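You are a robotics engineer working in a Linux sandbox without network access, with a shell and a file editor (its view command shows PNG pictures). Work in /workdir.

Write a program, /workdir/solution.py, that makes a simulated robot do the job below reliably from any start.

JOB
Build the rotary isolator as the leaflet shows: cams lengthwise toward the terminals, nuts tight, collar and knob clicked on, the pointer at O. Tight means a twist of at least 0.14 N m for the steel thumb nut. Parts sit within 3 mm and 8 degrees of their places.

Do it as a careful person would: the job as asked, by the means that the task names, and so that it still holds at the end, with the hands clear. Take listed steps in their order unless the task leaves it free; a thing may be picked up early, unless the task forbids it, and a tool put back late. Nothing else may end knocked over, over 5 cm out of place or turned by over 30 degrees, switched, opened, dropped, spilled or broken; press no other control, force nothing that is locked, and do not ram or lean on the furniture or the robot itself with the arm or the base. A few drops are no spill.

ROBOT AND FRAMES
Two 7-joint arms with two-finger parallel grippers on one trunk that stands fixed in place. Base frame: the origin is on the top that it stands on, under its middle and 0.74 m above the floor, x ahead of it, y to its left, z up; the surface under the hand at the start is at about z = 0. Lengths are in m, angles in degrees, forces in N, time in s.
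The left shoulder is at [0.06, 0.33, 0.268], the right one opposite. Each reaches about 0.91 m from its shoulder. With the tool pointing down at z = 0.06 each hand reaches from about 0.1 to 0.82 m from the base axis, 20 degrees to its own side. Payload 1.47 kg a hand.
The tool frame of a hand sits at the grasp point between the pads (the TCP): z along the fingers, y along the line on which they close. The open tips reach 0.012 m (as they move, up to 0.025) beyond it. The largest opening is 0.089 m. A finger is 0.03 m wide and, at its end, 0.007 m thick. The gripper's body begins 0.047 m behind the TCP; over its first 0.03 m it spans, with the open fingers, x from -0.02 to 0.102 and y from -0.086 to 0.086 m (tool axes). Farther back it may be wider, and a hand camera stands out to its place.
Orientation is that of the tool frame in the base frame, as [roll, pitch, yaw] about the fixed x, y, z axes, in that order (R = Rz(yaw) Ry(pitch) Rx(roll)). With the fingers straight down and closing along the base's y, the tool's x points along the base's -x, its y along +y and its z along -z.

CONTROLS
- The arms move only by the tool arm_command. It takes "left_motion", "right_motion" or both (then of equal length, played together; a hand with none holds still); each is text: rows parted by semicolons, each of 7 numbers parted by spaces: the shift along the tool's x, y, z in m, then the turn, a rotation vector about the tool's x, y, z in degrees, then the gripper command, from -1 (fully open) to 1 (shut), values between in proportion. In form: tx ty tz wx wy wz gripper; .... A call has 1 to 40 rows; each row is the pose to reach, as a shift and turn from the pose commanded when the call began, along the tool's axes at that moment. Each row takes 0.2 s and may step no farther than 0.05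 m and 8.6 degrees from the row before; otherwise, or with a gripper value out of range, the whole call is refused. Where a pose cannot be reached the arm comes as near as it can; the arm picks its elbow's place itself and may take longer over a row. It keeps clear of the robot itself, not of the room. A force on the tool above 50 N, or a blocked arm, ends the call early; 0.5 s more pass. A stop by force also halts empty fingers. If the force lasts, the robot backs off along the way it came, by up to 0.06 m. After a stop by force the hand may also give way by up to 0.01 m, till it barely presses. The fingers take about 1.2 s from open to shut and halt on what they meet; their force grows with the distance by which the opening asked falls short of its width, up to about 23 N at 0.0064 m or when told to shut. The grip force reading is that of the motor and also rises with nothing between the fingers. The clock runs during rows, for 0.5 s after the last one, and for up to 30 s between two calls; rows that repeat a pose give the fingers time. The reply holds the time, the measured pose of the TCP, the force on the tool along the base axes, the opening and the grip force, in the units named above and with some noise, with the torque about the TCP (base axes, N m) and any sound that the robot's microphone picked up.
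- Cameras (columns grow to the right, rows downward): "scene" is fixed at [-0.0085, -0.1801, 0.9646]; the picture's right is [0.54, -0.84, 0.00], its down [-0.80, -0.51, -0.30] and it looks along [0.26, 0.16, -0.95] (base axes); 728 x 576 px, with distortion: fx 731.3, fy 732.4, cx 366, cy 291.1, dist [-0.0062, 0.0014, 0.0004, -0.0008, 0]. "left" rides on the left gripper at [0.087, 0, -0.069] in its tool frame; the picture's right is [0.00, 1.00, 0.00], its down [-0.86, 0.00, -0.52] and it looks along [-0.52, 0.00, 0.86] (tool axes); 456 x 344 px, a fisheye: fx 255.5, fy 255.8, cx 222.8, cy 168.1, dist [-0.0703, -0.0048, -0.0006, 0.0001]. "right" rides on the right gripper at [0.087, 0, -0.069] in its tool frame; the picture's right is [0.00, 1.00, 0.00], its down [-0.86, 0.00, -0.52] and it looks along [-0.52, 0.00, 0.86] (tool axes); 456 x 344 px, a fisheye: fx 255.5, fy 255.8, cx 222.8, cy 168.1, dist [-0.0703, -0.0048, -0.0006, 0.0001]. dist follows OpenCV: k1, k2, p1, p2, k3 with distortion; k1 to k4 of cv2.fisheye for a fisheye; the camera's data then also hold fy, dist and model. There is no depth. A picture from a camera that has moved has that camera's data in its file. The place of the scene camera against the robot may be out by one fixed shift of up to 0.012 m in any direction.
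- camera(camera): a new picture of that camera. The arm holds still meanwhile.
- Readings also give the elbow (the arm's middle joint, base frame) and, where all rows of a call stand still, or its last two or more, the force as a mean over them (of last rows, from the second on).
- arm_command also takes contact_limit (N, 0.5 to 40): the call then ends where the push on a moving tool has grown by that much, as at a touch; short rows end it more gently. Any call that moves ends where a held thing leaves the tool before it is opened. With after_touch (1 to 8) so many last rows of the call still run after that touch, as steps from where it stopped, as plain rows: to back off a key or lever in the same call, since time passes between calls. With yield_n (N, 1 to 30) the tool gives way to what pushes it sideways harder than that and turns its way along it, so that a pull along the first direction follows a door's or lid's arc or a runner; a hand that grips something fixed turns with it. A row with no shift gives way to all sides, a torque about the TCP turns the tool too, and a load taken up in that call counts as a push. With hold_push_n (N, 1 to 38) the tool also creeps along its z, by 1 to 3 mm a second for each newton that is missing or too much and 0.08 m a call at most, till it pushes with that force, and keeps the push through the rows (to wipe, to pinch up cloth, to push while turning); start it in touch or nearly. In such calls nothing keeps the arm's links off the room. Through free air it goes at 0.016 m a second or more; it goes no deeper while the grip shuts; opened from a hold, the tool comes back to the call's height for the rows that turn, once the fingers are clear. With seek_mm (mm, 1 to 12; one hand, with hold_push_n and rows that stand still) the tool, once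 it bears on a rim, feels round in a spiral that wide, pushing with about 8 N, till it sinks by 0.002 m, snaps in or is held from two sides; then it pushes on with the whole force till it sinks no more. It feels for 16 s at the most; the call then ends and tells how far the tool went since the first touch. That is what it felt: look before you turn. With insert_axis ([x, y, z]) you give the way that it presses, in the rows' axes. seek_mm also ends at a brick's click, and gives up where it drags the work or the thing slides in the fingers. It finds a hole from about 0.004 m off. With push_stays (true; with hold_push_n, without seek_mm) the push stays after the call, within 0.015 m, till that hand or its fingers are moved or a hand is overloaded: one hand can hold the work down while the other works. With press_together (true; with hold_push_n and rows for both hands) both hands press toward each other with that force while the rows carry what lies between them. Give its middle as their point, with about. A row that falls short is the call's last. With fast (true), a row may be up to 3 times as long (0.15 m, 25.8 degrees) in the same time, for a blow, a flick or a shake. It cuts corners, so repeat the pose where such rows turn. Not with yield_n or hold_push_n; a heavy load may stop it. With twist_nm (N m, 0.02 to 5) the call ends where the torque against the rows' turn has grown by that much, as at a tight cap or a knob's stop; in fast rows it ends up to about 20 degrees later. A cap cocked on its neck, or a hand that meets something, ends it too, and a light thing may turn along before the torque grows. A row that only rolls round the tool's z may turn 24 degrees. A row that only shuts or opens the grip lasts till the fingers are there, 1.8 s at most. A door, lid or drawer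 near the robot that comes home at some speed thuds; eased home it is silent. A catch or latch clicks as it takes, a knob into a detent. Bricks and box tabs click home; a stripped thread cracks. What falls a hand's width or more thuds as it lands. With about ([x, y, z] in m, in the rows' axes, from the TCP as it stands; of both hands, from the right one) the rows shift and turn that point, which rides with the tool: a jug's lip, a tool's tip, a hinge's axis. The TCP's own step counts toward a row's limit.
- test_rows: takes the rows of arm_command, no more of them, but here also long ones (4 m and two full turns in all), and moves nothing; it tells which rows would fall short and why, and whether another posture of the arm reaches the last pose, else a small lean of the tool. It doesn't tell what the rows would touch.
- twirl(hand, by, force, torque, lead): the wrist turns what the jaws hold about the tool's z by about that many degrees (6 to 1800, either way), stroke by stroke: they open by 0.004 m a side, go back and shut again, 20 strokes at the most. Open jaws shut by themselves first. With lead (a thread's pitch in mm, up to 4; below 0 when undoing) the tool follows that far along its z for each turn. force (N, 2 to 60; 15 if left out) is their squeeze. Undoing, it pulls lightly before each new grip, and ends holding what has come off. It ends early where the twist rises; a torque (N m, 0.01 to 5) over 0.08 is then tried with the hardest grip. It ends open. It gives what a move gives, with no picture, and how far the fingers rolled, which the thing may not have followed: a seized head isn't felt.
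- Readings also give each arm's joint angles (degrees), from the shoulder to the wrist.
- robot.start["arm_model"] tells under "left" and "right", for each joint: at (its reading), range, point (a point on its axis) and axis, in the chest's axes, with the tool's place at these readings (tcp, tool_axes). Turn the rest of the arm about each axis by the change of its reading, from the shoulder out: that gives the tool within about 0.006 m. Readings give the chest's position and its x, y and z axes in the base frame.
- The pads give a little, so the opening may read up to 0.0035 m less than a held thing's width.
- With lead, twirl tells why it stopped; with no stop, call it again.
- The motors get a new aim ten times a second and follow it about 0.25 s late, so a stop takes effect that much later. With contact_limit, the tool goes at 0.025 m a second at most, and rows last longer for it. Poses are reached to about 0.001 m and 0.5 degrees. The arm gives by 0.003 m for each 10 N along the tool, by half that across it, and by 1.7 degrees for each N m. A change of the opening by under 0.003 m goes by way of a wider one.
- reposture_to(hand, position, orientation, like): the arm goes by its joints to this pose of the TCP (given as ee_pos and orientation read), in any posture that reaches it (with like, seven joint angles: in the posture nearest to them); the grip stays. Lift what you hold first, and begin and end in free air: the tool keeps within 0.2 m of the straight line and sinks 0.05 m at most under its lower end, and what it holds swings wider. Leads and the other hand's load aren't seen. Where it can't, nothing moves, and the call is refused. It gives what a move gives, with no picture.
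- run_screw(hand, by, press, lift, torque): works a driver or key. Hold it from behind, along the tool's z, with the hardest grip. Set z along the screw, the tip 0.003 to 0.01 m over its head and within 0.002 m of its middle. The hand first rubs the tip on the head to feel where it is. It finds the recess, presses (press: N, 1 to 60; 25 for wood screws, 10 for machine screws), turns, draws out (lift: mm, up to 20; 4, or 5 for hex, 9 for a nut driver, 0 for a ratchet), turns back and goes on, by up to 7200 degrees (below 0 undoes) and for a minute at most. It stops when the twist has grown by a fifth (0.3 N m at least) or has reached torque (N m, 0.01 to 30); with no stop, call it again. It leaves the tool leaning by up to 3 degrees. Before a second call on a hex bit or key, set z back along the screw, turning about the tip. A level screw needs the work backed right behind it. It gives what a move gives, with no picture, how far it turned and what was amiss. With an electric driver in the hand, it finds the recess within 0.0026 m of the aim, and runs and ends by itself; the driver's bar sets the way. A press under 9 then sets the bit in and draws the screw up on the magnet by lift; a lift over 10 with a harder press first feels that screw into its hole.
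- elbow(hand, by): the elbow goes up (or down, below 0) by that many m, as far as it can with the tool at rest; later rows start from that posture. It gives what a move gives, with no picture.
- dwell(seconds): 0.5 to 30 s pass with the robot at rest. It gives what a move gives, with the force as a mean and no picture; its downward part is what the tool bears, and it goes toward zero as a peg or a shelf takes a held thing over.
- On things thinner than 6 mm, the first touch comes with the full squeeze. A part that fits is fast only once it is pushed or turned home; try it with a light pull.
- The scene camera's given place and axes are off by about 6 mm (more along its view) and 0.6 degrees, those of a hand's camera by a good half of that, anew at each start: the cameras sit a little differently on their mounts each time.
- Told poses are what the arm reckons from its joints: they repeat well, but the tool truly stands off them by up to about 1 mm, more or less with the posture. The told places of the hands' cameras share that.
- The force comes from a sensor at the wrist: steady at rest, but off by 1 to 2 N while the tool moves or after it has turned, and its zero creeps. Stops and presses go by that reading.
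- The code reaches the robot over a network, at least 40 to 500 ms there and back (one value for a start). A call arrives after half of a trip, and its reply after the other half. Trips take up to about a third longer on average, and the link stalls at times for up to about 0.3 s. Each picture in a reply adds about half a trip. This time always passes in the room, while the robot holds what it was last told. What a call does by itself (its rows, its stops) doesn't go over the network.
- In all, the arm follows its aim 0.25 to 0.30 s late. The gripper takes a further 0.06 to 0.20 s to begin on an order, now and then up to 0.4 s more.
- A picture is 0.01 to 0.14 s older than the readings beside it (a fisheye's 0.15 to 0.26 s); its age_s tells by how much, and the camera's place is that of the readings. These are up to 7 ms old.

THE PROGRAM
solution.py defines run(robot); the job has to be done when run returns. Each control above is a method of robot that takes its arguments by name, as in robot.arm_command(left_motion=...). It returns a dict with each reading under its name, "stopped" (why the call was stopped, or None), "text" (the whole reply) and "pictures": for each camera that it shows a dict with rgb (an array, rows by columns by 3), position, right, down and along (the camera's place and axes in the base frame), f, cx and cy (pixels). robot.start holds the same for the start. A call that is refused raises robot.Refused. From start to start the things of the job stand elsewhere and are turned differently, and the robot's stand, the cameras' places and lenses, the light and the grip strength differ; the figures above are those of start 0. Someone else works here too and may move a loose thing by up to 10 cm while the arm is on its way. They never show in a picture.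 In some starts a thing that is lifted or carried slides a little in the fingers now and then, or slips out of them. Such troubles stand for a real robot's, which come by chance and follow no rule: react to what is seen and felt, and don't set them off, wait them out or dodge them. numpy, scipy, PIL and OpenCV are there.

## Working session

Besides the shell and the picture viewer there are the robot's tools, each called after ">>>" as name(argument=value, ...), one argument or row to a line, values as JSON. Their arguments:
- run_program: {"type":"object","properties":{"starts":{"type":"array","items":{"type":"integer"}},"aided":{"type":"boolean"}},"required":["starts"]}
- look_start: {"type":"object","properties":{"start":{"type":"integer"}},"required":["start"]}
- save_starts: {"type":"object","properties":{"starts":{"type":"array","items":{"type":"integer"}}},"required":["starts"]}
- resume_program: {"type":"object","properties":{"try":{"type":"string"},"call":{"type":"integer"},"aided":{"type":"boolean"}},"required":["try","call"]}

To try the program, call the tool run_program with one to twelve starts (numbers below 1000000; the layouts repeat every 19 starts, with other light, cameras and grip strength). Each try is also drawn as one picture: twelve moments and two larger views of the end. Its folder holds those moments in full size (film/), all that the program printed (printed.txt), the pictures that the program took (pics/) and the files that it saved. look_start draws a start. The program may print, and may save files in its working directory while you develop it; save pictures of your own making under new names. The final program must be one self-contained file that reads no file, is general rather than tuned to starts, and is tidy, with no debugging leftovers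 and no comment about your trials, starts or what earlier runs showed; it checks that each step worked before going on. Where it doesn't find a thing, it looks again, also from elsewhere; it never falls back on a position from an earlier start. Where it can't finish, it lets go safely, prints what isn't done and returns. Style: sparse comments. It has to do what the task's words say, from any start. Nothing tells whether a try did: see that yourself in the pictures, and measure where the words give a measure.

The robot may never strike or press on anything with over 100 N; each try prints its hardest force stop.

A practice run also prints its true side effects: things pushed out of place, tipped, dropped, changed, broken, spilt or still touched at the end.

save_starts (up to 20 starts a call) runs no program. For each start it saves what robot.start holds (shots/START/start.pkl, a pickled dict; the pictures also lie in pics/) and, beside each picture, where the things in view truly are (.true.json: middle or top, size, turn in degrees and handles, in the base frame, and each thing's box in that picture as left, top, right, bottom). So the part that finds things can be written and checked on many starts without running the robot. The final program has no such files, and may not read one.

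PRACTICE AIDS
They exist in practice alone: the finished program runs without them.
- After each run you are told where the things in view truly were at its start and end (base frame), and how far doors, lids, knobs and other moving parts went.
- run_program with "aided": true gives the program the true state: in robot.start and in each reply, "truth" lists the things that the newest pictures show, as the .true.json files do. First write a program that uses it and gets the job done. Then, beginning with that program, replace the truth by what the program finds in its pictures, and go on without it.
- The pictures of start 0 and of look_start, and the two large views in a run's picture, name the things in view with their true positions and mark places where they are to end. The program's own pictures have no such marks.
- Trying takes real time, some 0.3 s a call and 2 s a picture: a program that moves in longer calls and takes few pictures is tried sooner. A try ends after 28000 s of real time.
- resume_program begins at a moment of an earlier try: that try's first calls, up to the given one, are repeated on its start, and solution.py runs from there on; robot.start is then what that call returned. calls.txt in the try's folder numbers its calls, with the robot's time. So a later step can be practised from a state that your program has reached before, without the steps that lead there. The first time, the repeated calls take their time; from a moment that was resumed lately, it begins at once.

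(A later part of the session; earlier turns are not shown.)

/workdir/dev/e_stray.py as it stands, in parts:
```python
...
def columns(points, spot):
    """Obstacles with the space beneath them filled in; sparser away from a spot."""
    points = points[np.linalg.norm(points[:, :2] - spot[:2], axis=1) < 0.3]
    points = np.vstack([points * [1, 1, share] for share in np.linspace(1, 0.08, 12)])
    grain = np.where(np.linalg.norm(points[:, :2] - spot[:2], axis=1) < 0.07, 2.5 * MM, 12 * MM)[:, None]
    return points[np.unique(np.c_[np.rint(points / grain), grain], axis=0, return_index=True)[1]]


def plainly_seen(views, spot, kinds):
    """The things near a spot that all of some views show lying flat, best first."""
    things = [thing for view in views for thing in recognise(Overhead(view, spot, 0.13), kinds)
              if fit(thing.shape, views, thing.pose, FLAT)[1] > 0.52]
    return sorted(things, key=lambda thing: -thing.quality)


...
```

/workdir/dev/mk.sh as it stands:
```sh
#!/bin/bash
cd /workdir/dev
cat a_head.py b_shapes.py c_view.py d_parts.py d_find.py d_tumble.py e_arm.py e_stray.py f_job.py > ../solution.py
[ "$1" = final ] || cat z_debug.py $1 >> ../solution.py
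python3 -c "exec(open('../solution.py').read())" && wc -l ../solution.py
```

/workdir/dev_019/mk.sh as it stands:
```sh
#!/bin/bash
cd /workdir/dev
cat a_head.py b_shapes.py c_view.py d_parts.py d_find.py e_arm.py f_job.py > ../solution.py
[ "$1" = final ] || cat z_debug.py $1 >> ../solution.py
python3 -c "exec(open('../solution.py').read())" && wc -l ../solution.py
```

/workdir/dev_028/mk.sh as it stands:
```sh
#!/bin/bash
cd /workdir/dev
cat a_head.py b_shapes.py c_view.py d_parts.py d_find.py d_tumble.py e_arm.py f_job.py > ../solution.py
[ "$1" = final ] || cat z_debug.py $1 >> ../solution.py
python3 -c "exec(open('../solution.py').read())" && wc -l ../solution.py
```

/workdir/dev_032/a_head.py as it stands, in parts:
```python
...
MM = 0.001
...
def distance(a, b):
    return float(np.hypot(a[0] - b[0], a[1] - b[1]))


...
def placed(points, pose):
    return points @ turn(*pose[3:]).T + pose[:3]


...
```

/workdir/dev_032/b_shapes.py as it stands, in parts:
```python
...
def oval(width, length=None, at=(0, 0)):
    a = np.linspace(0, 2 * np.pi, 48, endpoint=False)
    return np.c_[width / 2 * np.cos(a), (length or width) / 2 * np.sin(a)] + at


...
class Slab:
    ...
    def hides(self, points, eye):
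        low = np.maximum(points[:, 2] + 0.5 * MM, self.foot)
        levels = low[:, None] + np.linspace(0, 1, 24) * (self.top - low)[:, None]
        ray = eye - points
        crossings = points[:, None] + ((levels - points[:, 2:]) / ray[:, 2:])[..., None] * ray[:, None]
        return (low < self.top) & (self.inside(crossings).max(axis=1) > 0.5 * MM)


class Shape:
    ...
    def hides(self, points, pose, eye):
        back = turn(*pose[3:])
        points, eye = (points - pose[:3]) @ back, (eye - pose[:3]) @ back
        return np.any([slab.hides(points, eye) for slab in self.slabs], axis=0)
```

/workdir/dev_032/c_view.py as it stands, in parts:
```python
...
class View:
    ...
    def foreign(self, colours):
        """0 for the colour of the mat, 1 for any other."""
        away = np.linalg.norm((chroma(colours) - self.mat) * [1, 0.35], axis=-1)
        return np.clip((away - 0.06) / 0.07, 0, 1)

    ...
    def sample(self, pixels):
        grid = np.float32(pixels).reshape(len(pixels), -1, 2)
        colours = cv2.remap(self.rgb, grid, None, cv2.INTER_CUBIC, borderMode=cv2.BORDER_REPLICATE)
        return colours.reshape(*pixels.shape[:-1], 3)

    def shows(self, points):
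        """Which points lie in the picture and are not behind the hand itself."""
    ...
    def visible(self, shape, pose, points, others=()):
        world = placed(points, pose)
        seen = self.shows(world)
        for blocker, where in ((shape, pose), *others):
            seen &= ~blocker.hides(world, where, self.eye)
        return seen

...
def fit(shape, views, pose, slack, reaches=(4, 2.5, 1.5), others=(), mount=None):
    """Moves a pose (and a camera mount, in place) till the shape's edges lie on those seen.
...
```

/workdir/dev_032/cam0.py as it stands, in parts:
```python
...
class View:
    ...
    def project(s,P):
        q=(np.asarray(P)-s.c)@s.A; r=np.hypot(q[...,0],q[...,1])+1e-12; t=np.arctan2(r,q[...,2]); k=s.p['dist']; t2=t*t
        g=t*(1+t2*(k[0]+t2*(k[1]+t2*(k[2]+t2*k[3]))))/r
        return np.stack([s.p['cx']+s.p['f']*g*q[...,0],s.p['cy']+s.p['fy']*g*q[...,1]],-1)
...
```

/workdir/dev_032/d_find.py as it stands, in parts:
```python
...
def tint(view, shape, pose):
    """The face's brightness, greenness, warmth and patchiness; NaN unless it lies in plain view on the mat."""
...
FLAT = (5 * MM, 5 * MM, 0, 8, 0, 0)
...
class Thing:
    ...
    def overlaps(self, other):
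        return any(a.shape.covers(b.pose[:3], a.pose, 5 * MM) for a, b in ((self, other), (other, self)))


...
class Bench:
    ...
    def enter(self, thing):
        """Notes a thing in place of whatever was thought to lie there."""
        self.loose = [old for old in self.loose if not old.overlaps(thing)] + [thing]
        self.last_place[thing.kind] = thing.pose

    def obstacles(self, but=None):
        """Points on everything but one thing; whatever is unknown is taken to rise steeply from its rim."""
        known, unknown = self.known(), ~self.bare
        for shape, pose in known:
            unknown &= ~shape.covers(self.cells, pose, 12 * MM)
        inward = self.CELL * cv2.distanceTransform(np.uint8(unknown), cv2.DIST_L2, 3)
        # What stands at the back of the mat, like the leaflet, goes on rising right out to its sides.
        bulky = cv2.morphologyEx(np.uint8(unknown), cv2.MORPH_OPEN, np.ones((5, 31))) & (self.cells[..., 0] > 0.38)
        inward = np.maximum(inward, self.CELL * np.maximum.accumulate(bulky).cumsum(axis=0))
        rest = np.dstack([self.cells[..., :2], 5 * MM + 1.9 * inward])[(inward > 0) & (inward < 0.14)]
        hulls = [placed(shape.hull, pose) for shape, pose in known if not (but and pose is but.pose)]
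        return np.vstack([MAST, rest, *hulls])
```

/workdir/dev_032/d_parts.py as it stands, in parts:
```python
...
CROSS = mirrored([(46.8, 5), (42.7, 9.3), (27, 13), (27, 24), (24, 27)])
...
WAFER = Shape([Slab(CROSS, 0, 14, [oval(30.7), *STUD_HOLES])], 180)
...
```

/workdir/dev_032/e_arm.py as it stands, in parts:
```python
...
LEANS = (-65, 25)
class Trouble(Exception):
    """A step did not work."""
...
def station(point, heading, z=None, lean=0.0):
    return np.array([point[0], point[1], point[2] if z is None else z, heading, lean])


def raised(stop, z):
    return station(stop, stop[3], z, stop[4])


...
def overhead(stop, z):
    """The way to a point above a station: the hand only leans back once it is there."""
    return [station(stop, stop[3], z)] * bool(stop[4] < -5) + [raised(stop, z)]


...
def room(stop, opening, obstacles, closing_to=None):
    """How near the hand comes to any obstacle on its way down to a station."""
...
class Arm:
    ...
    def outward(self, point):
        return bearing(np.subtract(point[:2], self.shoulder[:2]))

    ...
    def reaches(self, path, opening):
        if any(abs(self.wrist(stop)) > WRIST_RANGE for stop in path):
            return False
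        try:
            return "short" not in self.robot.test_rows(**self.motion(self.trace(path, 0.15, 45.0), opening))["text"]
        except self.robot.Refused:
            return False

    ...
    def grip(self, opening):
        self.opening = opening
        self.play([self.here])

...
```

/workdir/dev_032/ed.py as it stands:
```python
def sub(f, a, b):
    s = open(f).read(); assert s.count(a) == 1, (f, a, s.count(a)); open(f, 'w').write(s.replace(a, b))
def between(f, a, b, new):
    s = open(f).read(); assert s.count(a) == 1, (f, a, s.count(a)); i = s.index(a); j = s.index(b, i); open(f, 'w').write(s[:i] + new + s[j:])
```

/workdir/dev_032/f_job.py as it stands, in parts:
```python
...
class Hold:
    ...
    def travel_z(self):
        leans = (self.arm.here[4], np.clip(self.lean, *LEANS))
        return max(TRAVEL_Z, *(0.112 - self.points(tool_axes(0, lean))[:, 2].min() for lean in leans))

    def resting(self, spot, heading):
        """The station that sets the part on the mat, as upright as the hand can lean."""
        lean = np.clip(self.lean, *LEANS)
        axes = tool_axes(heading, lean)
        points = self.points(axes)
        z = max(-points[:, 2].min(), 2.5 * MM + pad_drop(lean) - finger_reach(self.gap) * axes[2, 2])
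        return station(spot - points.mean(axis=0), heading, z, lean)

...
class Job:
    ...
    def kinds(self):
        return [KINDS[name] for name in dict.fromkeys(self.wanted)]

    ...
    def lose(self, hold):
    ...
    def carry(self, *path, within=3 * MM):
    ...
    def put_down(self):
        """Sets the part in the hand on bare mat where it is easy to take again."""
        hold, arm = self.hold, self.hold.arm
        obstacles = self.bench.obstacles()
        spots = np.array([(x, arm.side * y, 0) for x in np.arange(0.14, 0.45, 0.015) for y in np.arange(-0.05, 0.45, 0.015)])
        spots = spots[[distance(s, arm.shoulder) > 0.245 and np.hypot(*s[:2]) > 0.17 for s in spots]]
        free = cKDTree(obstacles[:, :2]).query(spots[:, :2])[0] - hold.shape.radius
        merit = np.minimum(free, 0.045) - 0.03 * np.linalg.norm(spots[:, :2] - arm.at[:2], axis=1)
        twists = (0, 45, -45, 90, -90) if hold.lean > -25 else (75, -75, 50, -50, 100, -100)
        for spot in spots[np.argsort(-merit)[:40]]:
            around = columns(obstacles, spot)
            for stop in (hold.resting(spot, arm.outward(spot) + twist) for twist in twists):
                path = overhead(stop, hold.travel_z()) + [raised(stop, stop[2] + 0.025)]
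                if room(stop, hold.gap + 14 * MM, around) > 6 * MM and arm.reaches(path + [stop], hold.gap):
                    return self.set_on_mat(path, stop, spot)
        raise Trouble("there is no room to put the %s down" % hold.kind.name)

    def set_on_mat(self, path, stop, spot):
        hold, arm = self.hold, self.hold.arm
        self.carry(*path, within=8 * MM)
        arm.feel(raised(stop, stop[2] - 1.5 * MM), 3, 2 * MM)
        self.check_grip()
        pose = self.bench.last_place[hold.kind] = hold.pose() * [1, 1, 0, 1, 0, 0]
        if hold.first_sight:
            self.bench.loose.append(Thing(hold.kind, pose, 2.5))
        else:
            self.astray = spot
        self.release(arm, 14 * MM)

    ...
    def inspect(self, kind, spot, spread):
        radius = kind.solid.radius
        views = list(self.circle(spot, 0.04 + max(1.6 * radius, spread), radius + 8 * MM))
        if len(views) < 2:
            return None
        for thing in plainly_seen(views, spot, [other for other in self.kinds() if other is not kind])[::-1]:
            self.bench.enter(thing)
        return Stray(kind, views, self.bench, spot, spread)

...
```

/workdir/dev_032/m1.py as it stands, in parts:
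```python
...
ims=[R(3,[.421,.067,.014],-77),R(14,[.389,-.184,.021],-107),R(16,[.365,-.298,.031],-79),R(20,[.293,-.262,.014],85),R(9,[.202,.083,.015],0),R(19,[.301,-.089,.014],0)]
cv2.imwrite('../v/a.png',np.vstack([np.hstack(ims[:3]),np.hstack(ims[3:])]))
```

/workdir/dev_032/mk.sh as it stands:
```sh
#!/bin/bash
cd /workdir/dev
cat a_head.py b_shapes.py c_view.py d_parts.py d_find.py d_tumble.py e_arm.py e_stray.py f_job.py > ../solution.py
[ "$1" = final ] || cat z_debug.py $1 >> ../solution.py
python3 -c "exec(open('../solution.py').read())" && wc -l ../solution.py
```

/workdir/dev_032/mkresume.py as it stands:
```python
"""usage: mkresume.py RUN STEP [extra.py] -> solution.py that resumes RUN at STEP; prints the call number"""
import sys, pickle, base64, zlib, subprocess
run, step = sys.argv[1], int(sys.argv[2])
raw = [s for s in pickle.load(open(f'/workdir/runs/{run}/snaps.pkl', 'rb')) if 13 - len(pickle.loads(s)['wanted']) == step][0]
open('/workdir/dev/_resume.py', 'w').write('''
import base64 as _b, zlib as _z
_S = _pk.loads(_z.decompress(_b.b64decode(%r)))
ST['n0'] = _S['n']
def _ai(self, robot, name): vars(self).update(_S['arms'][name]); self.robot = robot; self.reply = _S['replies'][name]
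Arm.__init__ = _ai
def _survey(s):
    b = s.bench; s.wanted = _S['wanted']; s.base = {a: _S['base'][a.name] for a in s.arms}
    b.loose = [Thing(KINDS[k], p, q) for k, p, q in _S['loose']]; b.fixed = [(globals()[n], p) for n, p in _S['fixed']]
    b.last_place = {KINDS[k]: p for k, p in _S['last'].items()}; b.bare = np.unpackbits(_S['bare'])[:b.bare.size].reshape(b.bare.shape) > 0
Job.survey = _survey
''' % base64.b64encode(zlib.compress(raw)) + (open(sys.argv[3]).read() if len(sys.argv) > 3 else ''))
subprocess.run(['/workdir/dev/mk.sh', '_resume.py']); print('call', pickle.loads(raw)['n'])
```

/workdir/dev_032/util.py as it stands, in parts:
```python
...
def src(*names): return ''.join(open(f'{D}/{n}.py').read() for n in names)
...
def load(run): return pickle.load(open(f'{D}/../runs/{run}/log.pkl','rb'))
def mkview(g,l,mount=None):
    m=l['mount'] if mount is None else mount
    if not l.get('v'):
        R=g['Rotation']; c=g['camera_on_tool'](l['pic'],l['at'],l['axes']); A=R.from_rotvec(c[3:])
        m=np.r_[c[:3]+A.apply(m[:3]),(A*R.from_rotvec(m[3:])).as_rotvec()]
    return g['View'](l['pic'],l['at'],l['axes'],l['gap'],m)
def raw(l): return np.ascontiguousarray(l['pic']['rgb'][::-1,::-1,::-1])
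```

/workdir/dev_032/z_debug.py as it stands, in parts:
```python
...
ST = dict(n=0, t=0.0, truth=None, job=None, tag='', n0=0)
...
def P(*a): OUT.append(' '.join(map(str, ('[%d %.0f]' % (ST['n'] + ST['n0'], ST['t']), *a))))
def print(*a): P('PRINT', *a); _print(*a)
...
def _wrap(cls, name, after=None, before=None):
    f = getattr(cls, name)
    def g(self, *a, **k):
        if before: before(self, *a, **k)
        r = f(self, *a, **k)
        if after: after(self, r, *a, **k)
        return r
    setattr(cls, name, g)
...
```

```bash
cd /workdir/runs; for s in 3; do echo == $s; grep -E "PRINT|FAILED|HALTED|REFUSED|INSPECT|STRAY|SEIZE|SET ON|AT REST|DOUBT|FALL|end;|left the tool|release|passed its" 033_start$s/out.txt | cut -c1-190 | awk 'NR<=18 || /PRINT|SEIZE|SET ON|release|STRAY|HALT|passed|score 0\.[3-9]|score 1/' | head -60; done; echo; sed -n '/^\[104 /,/^\[116 /p' 033_start4/out.txt | cut -c1-250; sed -n '/^\[110 /,/^\[116 /p' 033_start4/calls.txt | cut -c1-200 | head; head -c 600 033_start4/calls.txt
```

```text
== 3
[78 137] INSPECT black wafer [190.5 111.3  10. ] spread 39 -> [190.7 111.3   6.4] tilt 180 match 1.07 score 1.07 mat 1 views 3 z [115, 116, 235] truth d [-0.7 -0.3  0.6] tilt 0
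[79 137] STRAY PLAN left cost 26.2 [194.9 113.1  26.2] [384.  12.] wrist 82 w 54 o 71 WAFER
[84 165] SEIZE False gap 0.0716 None J [  3.3 -51.9  34.1 149.4  35.   87.2  43.2]
[94 176] INSPECT black wafer [133.2  55.8  10. ] spread 39 -> [131.4  55.7  13.9] tilt 179 match 0.01 score 0.01 mat 0 views 2 z [236, 236] truth d [-0.4 -0.7 -6.9] tilt 0
[113 203] INSPECT black wafer [-55.9 293.9  10. ] spread 39 -> [-86.1 278.7  29. ] tilt 74 match 0.34 score -0.29 mat 1 views 2 z [185, 156] truth d [ 217.1 -223.7  -22. ] tilt 0
[127 233] INSPECT black wafer [-86.1 278.7  29. ] spread 10 -> [-84.  284.   34.1] tilt 64 match 0.18 score -0.32 mat 1 views 3 z [146, 176, 165] truth d [ 215.  -229.   -27.1] tilt 0
[143 266] INSPECT black wafer [190.7 111.3   6.4] spread 45 -> [147.4  77.3  34.1] tilt 69 match -0.13 score -0.13 mat 0 views 3 z [116, 115, 236] truth d [-16.4 -22.3 -27.1] tilt 0
[157 300] INSPECT black wafer [324.4 120.7   0. ] spread 75 -> [309.3 122.2  46.4] tilt 69 match 0.02 score 0.02 mat 0 views 3 z [156, 156, 155] truth d [-178.3  -67.2  -39.4] tilt 0
[189 378] arm_c {} at [641.7 278.8 231.7]  F [-2.1, 0.2, 0.9] gap 0.0889 J7 4.1 Tz 0.01 | stopped in row 28 (left hand): the force on the tool passed its limit at 50 N (the readings are from
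[189 378] HALTED ('the left hand was stopped on its way',)
[189 378] PRINT again the left hand was stopped on its way
[209 403] INSPECT black wafer [-55.5 290.2  10. ] spread 39 -> [-79.2 305.9  35.3] tilt 69 match 0.20 score -0.23 mat 1 views 3 z [178, 186, 156] truth d [ 210.2 -250.9  -28.3] tilt 0
[224 433] INSPECT black wafer [-79.2 305.9  35.3] spread 10 -> [-86.6 301.3  34.3] tilt 61 match 0.20 score -0.35 mat 1 views 3 z [186, 176, 155] truth d [ 217.6 -246.3  -27.3] tilt 0
[244 464] INSPECT black wafer [190.7 111.3   6.4] spread 45 -> [149.3  77.4  41.9] tilt 78 match -0.14 score -0.14 mat 0 views 3 z [116, 116, 235] truth d [-18.3 -22.4 -34.9] tilt 0
[258 498] INSPECT black wafer [324.4 120.7   0. ] spread 75 -> [308.6 121.1  44.3] tilt 68 match 0.04 score 0.04 mat 0 views 3 z [156, 155, 156] truth d [-177.6  -66.1  -37.3] tilt 0
[330 642] INSPECT black wafer [ 189.9 -516.3   10. ] spread 39 -> [ 203.7 -485.7   29.1] tilt 82 match 0.45 score 0.04 mat 1 views 3 z [146, 156, 155] truth d [-72.7 540.7 -22.1] tilt 0
[344 676] INSPECT black wafer [ 203.7 -485.7   29.1] spread 10 -> [ 202.9 -494.8   33.5] tilt 77 match 0.32 score -0.14 mat 1 views 3 z [136, 146, 155] truth d [-71.9 549.8 -26.5] tilt 0
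[379 740] INSPECT black wafer [ 191.8 -498.6   10. ] spread 39 -> [ 204.3 -486.8   36.1] tilt 80 match 0.48 score 0.09 mat 1 views 3 z [145, 146, 156] truth d [-73.3 541.8 -29.1] tilt 0
[614 1274] PRINT FAILED black wafer the black wafer was not found
[633 1312] INSPECT grey wafer [258.1 255.3  10. ] spread 39 -> [257.7 255.8   7.3] tilt 179 match 1.13 score 1.13 mat 1 views 3 z [115, 116, 135] truth d [-0.7 -0.8 -0.3] tilt 0
[634 1312] STRAY PLAN left cost 26.1 [252.  275.   24.4] [-73.4 -65. ] wrist -57 w 54 o 73 WAFER
[638 1336] SEIZE True gap 0.0544 upright lean 116 J [  12.5  -38.4  -75.6  177.9   19.7   55.  -136.2]
[640 1340] SET ON MAT [322.1 276.5  66.5] [-11.5  25. ] wrist 0
[642 1347] release grey wafer [312.3 278.8  47.7] [-159.5  148.3  -89.4] F [0.2 0.4 0.3]
[661 1372] INSPECT grey wafer [284.5 282.9  10. ] spread 39 -> [304.3 278.3  47. ] tilt 90 match 0.53 score 0.53 mat 1 views 3 z [116, 116, 116] truth d [-0.3 -0.3 -0. ] tilt 90
[675 1403] INSPECT grey wafer [304.3 278.3  47. ] spread 10 -> [304.4 278.8  46.9] tilt 90 match 0.51 score 0.51 mat 1 views 3 z [115, 116, 116] truth d [-0.4 -0.8  0.1] tilt 90
[676 1403] STRAY PLAN left cost 11.0 [299.8 278.   56.5] [189.  12.] wrist -159 w 54 o 73 WAFER
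[680 1426] SEIZE True gap 0.0554 upright lean -78 J [  27.8  -48.1  -19.9  179.1  -30.5   39.7 -135.7]
[682 1427] SET ON MAT [304.5 288.5  25.3] [-86.5 -65. ] wrist -77
[684 1437] release grey wafer [305.5 281.3  14.1] [-86.8   0.1  12.9] F [-0.9  0.6  2.9]
[704 1466] INSPECT grey wafer [305.1 281.3  10. ] spread 39 -> [304.1 281.3   7. ] tilt 1 match 1.09 score 1.09 mat 1 views 3 z [116, 116, 116] truth d [-0.1 -0.3 -0. ] tilt 180
[704 1466] PRINT OK grey wafer -1 truth d [ 0.  -0.4  7. ] tilt 180
[1128 2391] PRINT FAILED grey wafer the grey wafer was not found
[1129 2403] PRINT The isolator is built.

[104 218] COPPER tilt 90 votes 0.0
[104 218] COPPER tilt 90 votes 0.0
[104 218] INSPECT grey wafer [179.6  47.1  10. ] spread 39 -> [184.9  34.4  47. ] tilt 90 match 0.53 score 0.53 mat 1 views 3 z [156, 156, 235] truth d [ 0.1 -0.4  0. ] tilt 90
[106 236] STRAY PLAN right cost 3.8 [175.8  49.1  67. ] [121.8  25. ] wrist 49 w 54 o 71 WAFER
[110 252] SEIZE True gap 0.0541 upright lean -65 J [-33.7 -25.4 111.4 125.3   6.7  63.2 -49.9]
[113 254] PRINT FAILED grey wafer there is no room to put the grey wafer down
[116 257] PRINT While clearing the hands: there is no room to put the grey wafer down.
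1 2.6 s reposture_to
2 5.2 s reposture_to
3 5.5 s test_rows
4 8.6 s arm_command
5 8.9 s camera
6 9.4 s test_rows
7 11.8 s arm_command
8 12.1 s camera
9 12.6 s test_rows
10 17.0 s arm_command
11 17.4 s camera
12 17.9 s test_rows
13 20.9 s arm_command
14 21.2 s camera
15 21.8 s test_rows
16 24.2 s arm_command
17 24.6 s camera
18 25.8 s test_rows
19 27.7 s arm_command
20 28.1 s camera
21 28.5 s test_rows
22 32.1 s arm_command
23 32.4 s camera
24 32.9 s test_rows
25 36.5 s arm_command
26 36.8 s camera
27 37.4 s test_rows
28 41.0 s arm_command
29 41.3 s camera
30 58.8 s arm_command
31 64.3 s arm_co
```

```bash
cd /workdir/runs; sed -n '/^\[78 /,/^\[94 /p' 033_start3/out.txt | cut -c1-330; echo; sed -n '/^\[704 /,$p' 033_start3/out.txt | grep -E "INSPECT|STRAY|SEIZE|AT REST|HALT" | cut -c1-200 | head -8; echo; sed -n '/^\[157 /,/^\[189 /p' 033_start3/out.txt | cut -c1-400; grep -h COPPER 033_start*/out.txt | grep -E "tilt (8[5-9]|9[0-5])" | awk '{printf "%s ", $NF} NR%2==0{printf "| "}'; cd ../dev; cat > t37.py <<'E'
from util import *
import sys
L=load(sys.argv[1]); lo,hi=int(sys.argv[2]),int(sys.argv[3])
ims=[]
for l in L:
    if lo<=l['n']<=hi:
        im=raw(l); cv2.putText(im,f"{l['n']} {l['arm']} {np.int32(l['at']*1000)}",(5,20),0,0.6,(0,255,255),2); ims.append(im)
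while len(ims)%3: ims.append(0*ims[0])
cv2.imwrite('../v/a.png',np.vstack([np.hstack(ims[i:i+3]) for i in range(0,len(ims),3)]))
E
python3 t37.py 033_start3 60 96
```

```text
[78 137] COPPER tilt 0 votes 6.0
[78 137] COPPER tilt 180 votes 0.0
[78 137] INSPECT black wafer [190.5 111.3  10. ] spread 39 -> [190.7 111.3   6.4] tilt 180 match 1.07 score 1.07 mat 1 views 3 z [115, 116, 235] truth d [-0.7 -0.3  0.6] tilt 0
[79 137] STRAY PLAN left cost 26.2 [194.9 113.1  26.2] [384.  12.] wrist 82 w 54 o 71 WAFER
[84 165] SEIZE False gap 0.0716 None J [  3.3 -51.9  34.1 149.4  35.   87.2  43.2]
[94 176] COPPER tilt 1 votes 0.7

[704 1466] INSPECT grey wafer [305.1 281.3  10. ] spread 39 -> [304.1 281.3   7. ] tilt 1 match 1.09 score 1.09 mat 1 views 3 z [116, 116, 116] truth d [-0.1 -0.3 -0. ] tilt 180
[704 1466] AT REST [304.  281.4   0. ] [94.2  0.   0. ]
[721 1499] INSPECT grey wafer [304.1 281.1  10. ] spread 39 -> [304.2 281.1  19.4] tilt 179 match -0.18 score -0.18 mat 0 views 3 z [116, 116, 115] truth d [ -0.2  -0.1 -12.4] tilt 180
[735 1532] INSPECT grey wafer [612.1 278.3  10. ] spread 39 -> [586.5 262.5  39.8] tilt 90 match 0.25 score -0.21 mat 1 views 2 z [236, 236] truth d [-282.5   18.5  -32.8] tilt 180
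[741 1551] INSPECT grey wafer [586.5 262.5  39.8] spread 10 -> [588.9 271.7  40.6] tilt 99 match 0.31 score -0.15 mat 1 views 2 z [236, 236] truth d [-284.9    9.3  -33.6] tilt 180
[755 1578] INSPECT grey wafer [304.  281.4   0. ] spread 45 -> [306.6 293.7  52.1] tilt 77 match -0.18 score -0.18 mat 0 views 3 z [116, 116, 116] truth d [ -2.6 -12.7 -45.1] tilt 180
[769 1609] INSPECT grey wafer [324.4 120.7   0. ] spread 75 -> [311.3 115.8  52. ] tilt 111 match 0.04 score 0.04 mat 0 views 3 z [156, 156, 156] truth d [ -7.3 165.2 -45. ] tilt 180
[840 1738] INSPECT grey wafer [ 189.6 -512.2   10. ] spread 39 -> [ 205.2 -479.    38.3] tilt 99 match 0.40 score 0.02 mat 1 views 3 z [145, 156, 156] truth d [ 98.8 760.  -31.3] tilt 180

[157 300] COPPER tilt 69 votes -1.0
[157 300] COPPER tilt 111 votes 0.0
[157 300] INSPECT black wafer [324.4 120.7   0. ] spread 75 -> [309.3 122.2  46.4] tilt 69 match 0.02 score 0.02 mat 0 views 3 z [156, 156, 155] truth d [-178.3  -67.2  -39.4] tilt 0
[157 300] SEARCH left (0.19, 0.1, 0.21, -125, 10)
[160 324] SEARCH left (0.22, 0.16, 0.22, 0, 0)
[163 330] SEARCH left (0.22, 0.06, 0.22, -160, 10)
[166 336] SEARCH left (0.13, 0.1, 0.2, -30, 5)
[169 341] SEARCH left (0.21, 0.0, 0.24, -90, 5)
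[172 345] SEARCH left (0.36, 0.06, 0.22, 180, 10)
[175 349] SEARCH left (0.33, 0.25, 0.24, -90, 5)
[178 354] SEARCH right (0.21, 0.0, 0.24, -90, 5)
[183 362] SEARCH left (0.44, 0.14, 0.2, 180, 5)
[188 371] DETOUR left [440.4 140.3 200.2] [180.2   5. ] -> [744.4 270.1 230. ] [-5.  0.]
[189 378] arm_c {} at [641.7 278.8 231.7]  F [-2.1, 0.2, 0.9] gap 0.0889 J7 4.1 Tz 0.01 | stopped in row 28 (left hand): the force on the tool passed its limit at 50 N (the readings are from after the stop); the commanded pose is now the measured one | stops so far: 1, the hardest at 50 N
0.0 2.0 | 0.0 -1.7 | 2.0 -1.9 | -1.7 2.0 | 1.6 -0.9 | -0.7 -1.6 | 2.0 -1.6 | 0.0 -1.5 | -1.9 0.0 | -1.0 0.0 | 0.0 0.0 | 0.0 2.0 | -1.8 0.0 | -1.5 0.0 | 0.0 0.0 | 0.0 0.0 | 0.0 0.0 | 0.0 0.0 | -0.6 2.0 | -0.8 -1.3 | 
```

View /workdir/v/a.png

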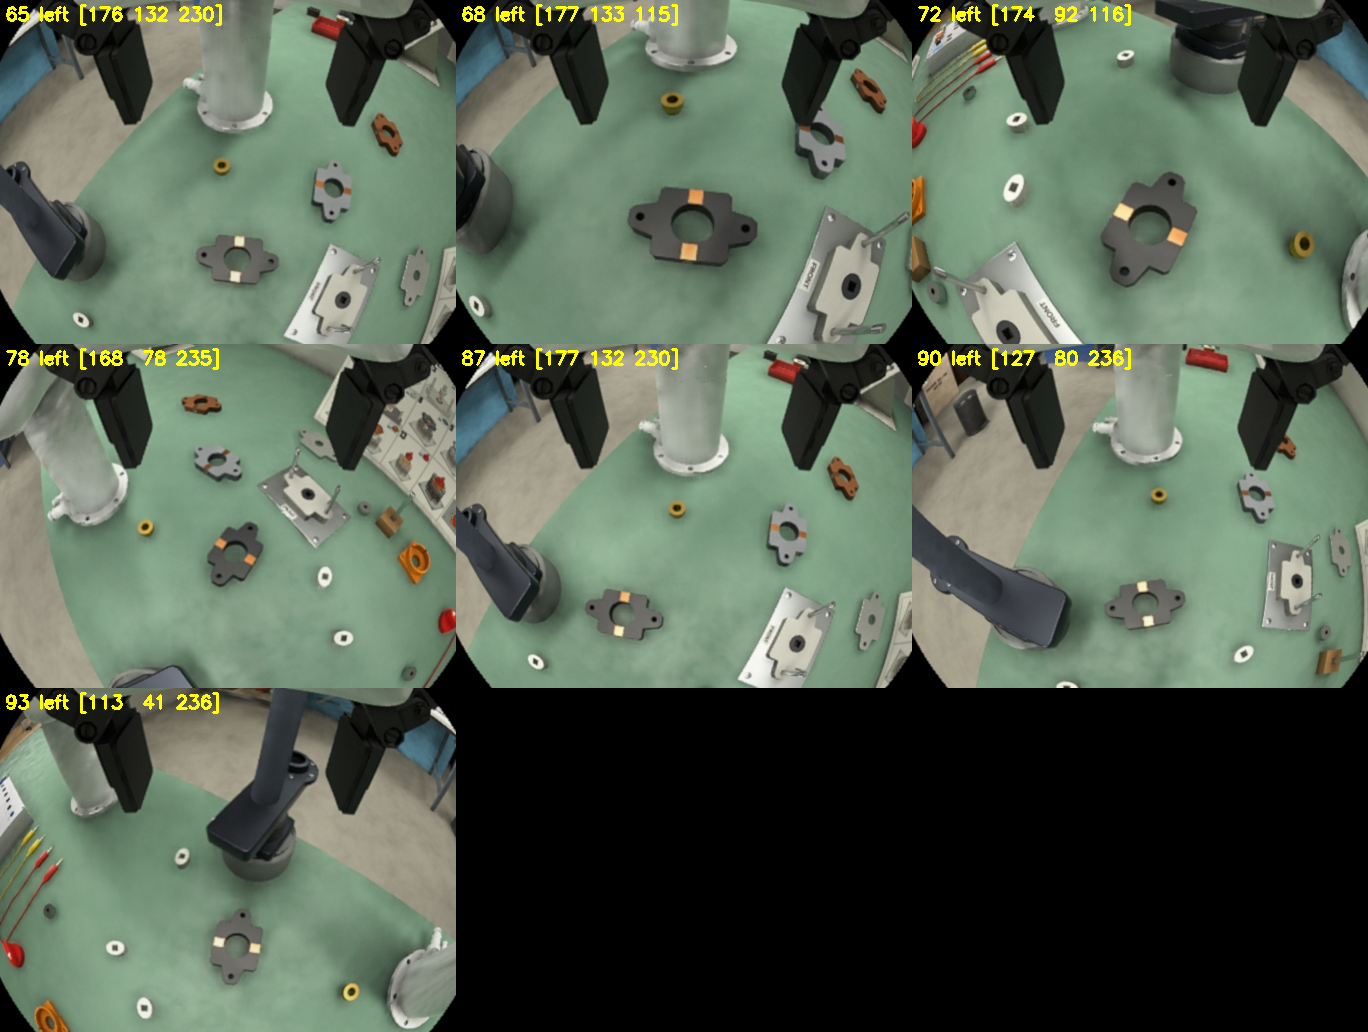

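```bash
cd /workdir/dev; export OMP_NUM_THREADS=1 OPENBLAS_NUM_THREADS=1; cat > t38.py <<'E'
from util import *
import glob
g={}; exec(src('a_head','b_shapes','c_view','d_parts','d_find'),g); globals().update({k:g[k] for k in 'MM placed WAFER fit FLAT chroma tint oval along CROSS'.split()})
L=load('033_start3'); print([ (l['n'],[(n,np.int32(p[:2]*1000).tolist()) for n,p in l['known'] if n=='WAFER']) for l in L if l.get('known') and l['n'] in range(90,95)][:1])
rows=[]
for f in sorted(glob.glob('../runs/0[23]*/log.pkl')):
    run=f.split('/')[2]
    if run<'027': continue
    try: L=load(run)
    except Exception: continue
    for l in L:
        v=None
        for t in l['truth'] or []:
            if t['name'][:4] in ('blac','grey') and 'wafer' in t['name'] and abs(t['centre'][2]-0.007)<0.001 and np.hypot(*(np.array(t['centre'][:2])-l['at'][:2]))<0.25 and l['at'][2]>0.09:
                v=v or mkview(g,l); pose=np.array([*t['centre'][:2],0,t['yaw'],0,0])
                if np.isnan(tint(v,WAFER,pose)[0]): continue
                pose,s=fit(WAFER,[v],pose,FLAT)
                c=tint(v,WAFER,pose)
                if s<0.42 or np.isnan(c[0]): continue
                face=WAFER.face_points[v.visible(WAFER,pose,WAFER.face_points)]
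                col=v.sample(v.project(placed(face,pose)))
                ring=placed(np.c_[oval(2*WAFER.radius+14*MM),np.zeros(48)],pose); ring=ring[v.shows(ring)&~WAFER.hides(ring,pose,v.eye)]
                a=v.sample(v.project(ring)); mat=np.median(a[v.foreign(a)<0.5],axis=0)
                sight=v.eye-pose[:3]
                rows.append(dict(run=run,n=l['n'],name=t['name'][:4],tag=l['tag'],tint=c,pct=np.percentile(col.mean(1),[10,25,50,90]),rgb=np.median(col,axis=0),mat=mat,slant=np.degrees(np.arctan2(np.hypot(*sight[:2]),sight[2])),dist=np.linalg.norm(sight)))
pickle.dump(rows,open('/tmp/light.pkl','wb'))
np.set_printoptions(precision=2,suppress=True)
for name in ('blac','grey'):
    R=[r for r in rows if r['name']==name]; a=np.array([r['tint'] for r in R])
    print(name,len(R),'light',np.percentile(a[:,0],[0,1,5,50,95,99,100]),'wrong',((a[:,0]>-0.2)==(name=='blac')).mean())
    print('  green',np.percentile(a[:,1],[0,1,5,50,95,99,100]),'warm',np.percentile(a[:,2],[0,1,5,50,95,99,100]))
    for r in R:
        if (r['tint'][0]>-0.2)==(name=='blac'): print('   ',r['run'],r['n'],r['tag'],r['tint'],r['pct'],r['mat'],'%.0f %.2f'%(r['slant'],r['dist']))
E
time python3 t38.py
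```

```text
[(90, [('WAFER', [258, 254]), ('WAFER', [325, 427])])]
blac 641 light [-0.94 -0.86 -0.81 -0.61 -0.33 -0.24 -0.19] wrong 0.0015600624024961
  green [-0.19 -0.19 -0.18 -0.17 -0.16 -0.14 -0.12] warm [0.05 0.05 0.06 0.07 0.1  0.16 0.24]
    033_start3 143 inspect [-0.19 -0.17  0.11  0.19] [ 73.66  78.31  97.2  118.62] [111.3  134.15 113.06] 9 0.31
grey 882 light [-0.23 -0.05  0.03  0.1   0.18  0.24  0.32] wrong 0.003401360544217687
  green [-0.25 -0.2  -0.19 -0.18 -0.17 -0.16 -0.12] warm [0.02 0.02 0.03 0.04 0.06 0.1  0.18]
    033_start3 710 inspect [-0.23 -0.16  0.04  0.02] [ 79.31  89.14  98.34 119.38] [116.05 141.12 118.22] 19 0.19
    033_start3 744 inspect [-0.23 -0.17  0.04  0.03] [ 83.55  94.41 104.68 129.45] [122.86 151.55 126.32] 19 0.19
    033_start3 980 inspect [-0.21 -0.16  0.04  0.02] [ 84.46  95.93 106.72 131.45] [123.31 151.12 126.05] 18 0.19
real	0m43.310s
user	0m41.394s
sys	0m1.658s
```

```bash
cd /workdir/dev; python3 - <<'E'
from ed import *
sub('f_job.py','''        for thing in plainly_seen(views, spot, [other for other in self.kinds() if other is not kind])[::-1]:
            self.bench.enter(thing)
''','''        things = plainly_seen(views, spot, self.kinds())
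        for thing in things[::-1]:
            if not any(other.kind is kind and other.overlaps(thing) for other in things):
                self.bench.enter(thing)
''')
sub('d_find.py','''5 * MM + 1.9 * inward])[(inward > 0) & (inward < 0.14)]''','''5 * MM + 1.9 * np.minimum(inward, 0.14)])[inward > 0]''')
sub('f_job.py','''    def resting(self, spot, heading):
        """The station that sets the part on the mat, as upright as the hand can lean."""
        lean = np.clip(self.lean, *LEANS)
        axes''','''    def resting(self, spot, heading, lean):
        """The station that sets the part on the mat."""
        axes''')
between('f_job.py','''        """Sets the part in the hand on bare mat where it is easy to take again."""''','''    def set_on_mat''','''        """Sets the part in the hand on bare mat where it is easy to take again, as upright as there is room for."""
        hold, arm = self.hold, self.hold.arm
        obstacles = self.bench.obstacles()
        spots = np.array([(x, arm.side * y, 0) for x in np.arange(0.14, 0.45, 0.015) for y in np.arange(-0.05, 0.45, 0.015)])
        spots = spots[[distance(s, arm.shoulder) > 0.245 and np.hypot(*s[:2]) > 0.17 for s in spots]]
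        free = cKDTree(obstacles[:, :2]).query(spots[:, :2])[0] - hold.shape.radius
        merit = np.minimum(free, 0.045) - 0.03 * np.linalg.norm(spots[:, :2] - arm.at[:2], axis=1)
        leans = dict.fromkeys(np.clip(hold.lean, least, LEANS[1]) for least in (LEANS[0], -45, -20, 0))
        for lean, spot in product(leans, spots[np.argsort(-merit)[:40]]):
            around = columns(obstacles, spot)
            for twist in (0, 45, -45, 90, -90) if lean > -25 else (75, -75, 50, -50, 100, -100):
                stop = hold.resting(spot, arm.outward(spot) + twist, lean)
                path = overhead(stop, hold.travel_z()) + [raised(stop, stop[2] + 0.025)]
                if room(stop, hold.gap + 14 * MM, around) > 6 * MM and arm.reaches(path + [stop], hold.gap):
                    return self.set_on_mat(path, stop, spot)
        raise Trouble("there is no room to put the %s down" % hold.kind.name)

''')
sub('mkresume.py',"def _ai(self, robot, name): vars(self).update(_S['arms'][name]); self.robot = robot;","def _ai(self, robot, name, bench): vars(self).update(_S['arms'][name]); self.robot = robot; self.bench = bench;")
E
sed -n 186,206p f_job.py; cat t25.py
```

```text
    def plan(self, thing, refused):
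        obstacles = self.bench.obstacles(but=thing)
        obstacles = obstacles[np.linalg.norm(obstacles[:, :2] - thing.pose[:2], axis=1) < 0.17]
        step = 90 if thing.kind.name == "spindle" else 180 if thing.shape.period or thing.shape.marks else 15
        options = []
        for arm, grip, flip, lean in product(self.arms, thing.kind.grips, range(0, 360, step), (0, 6, 12, 18)):
            grasp = Grasp(arm, thing.kind, grip, flip, lean)
            stop = grasp.station(thing.pose)
            if arm.strain(stop) == np.inf or grasp.fetch and thing.kind.name == "spindle":
                continue
            spare = room(stop, grasp.opening, obstacles)
            cost = (arm.strain(stop) + 5 * grasp.fetch + 0.1 * lean + 300 * max(0, 0.012 - spare) + 10 * (spare < 2 * MM)
                    + 8 * sum(a is arm and np.allclose(s, stop, atol=0.01) for a, s in refused))
            options.append((cost, grasp, stop))
        for _, grasp, stop in sorted(options, key=lambda option: option[0])[:60]:
            nearer = stop - [*(6 * MM * unit(grasp.arm.outward(stop))), 0, 0]
            if self.use(grasp.arm).reaches([raised(stop, TRAVEL_Z), stop, nearer], grasp.opening):
                return grasp
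        raise Trouble("the %s is out of reach" % thing.kind.name)

    def confirm(self, thing, view):
from util import *
import sys,time,glob
g={}; exec(src('a_head','b_shapes','c_view','d_parts','d_find','d_tumble','e_arm','e_stray'),g); globals().update(g)
np.set_printoptions(suppress=True,precision=1,linewidth=200)
NAMES={'WAFER':'grey wafer','CAM':'cam','PLATE':'top plate','BUSH':'bush','NUT':'nut','COLLAR':'collar','KNOB':'knob','SPINDLE_IN_STAND':'spindle'}
def groups(run):
    out={}
    for l in load(run):
        if 'found' in l: out.setdefault((l['found'][2],),[]).append(l)
    return [(run,ls) for ls in out.values()]
def bench_of(l):
    b=Bench(); b.bare=np.unpackbits(l['bare'])[:b.bare.size].reshape(b.bare.shape)>0
    for n,p in l['known']:
        if p[2]==0 and n in NAMES: b.loose.append(Thing(KINDS[NAMES[n]],p,2))
        else: b.fixed.append((g[n],p))
    return b
def one(a):
    run,ls=a; l=ls[-1]; k=KINDS[l['name']]; b=bench_of(l); views=[mkview(g,x) for x in ls]
    T=[t for x in ls for t in x['truth'] if k.name.split()[0] in t['name'] and k.name.split()[-1] in t['name']]
    seen=plainly_seen(views,l['spot'],[x for x in KINDS.values() if x is not k and x.name not in('base','spindle')])
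    odd=[t.kind.name for t in seen if not any(t.kind.name.split()[0] in u['name'] and distance(u['centre'],t.pose)<.004 and u['tilt']%180<3 for x in ls for u in x['truth'])]
    for t in seen[::-1]: b.enter(t)
    s=Stray(k,views,b,l['spot'],l['spread'])
    d=min([np.linalg.norm(s.middle-t['centre']) for t in T]+[9])
    return '%s:%-4d %-11s was %.2f now %.2f %s err %.0f %s'%(run[4:],l['n'],k.name,l['found'][2],s.score,'true ' if d<.006 else 'FALSE',d*1000,odd or '')
if __name__=='__main__':
    from multiprocessing import Pool
    G=[x for r in sys.argv[1:] for x in groups(r)]
    G=[x for x in G if 0.1<x[1][0]['found'][2]<0.9]
    with Pool(2) as P: res=P.map(one,G,chunksize=4)
    for r in sorted(res,key=lambda r:(('FALSE' in r),r.split('now')[1])): print(r)
```

```bash
cd /workdir/dev; cat > h6.py <<'E'


# ---- harness: let the parts that fasten fall from right over their seats
TIMES = {'nut': 1, 'collar': 2, 'knob': 2}
def _insert(job, seat, entry, f=Job.insert):
    hold = job.hold; arm = hold.arm; key = ('falls', len(job.wanted))
    if ST.get(key, 0) < TIMES.get(hold.kind.name, 0):
        ST[key] = ST.get(key, 0) + 1; ST['looks'] = 0
        rng = np.random.default_rng(int(1e6 * abs(job.arms[0].mount[0])) + len(job.wanted) + 50 * ST[key])
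        stop = hold.station(seat) + [*rng.normal(0, 1.5 * MM, 2), 0, 0, 0]
        job.carry(*overhead(stop, hold.travel_z() - rng.uniform(0, 0.015)))
        arm.grip(hold.gap + 0.02)
        P('FALL', hold.kind.name); job.lose(hold)
    return f(job, seat, entry)
Job.insert = _insert
def _guard(job, *a):
    ST['looks'] = ST.get('looks', 0) + 1
    if ST['looks'] > 16: raise Trouble('too many looks')
_wrap(Job, 'inspect', None, _guard)
_wrap(Job, 'fit_part', None, lambda *a: ST.update(looks=0))
E
./mk.sh h6.py
```

```text
1913 ../solution.py
```

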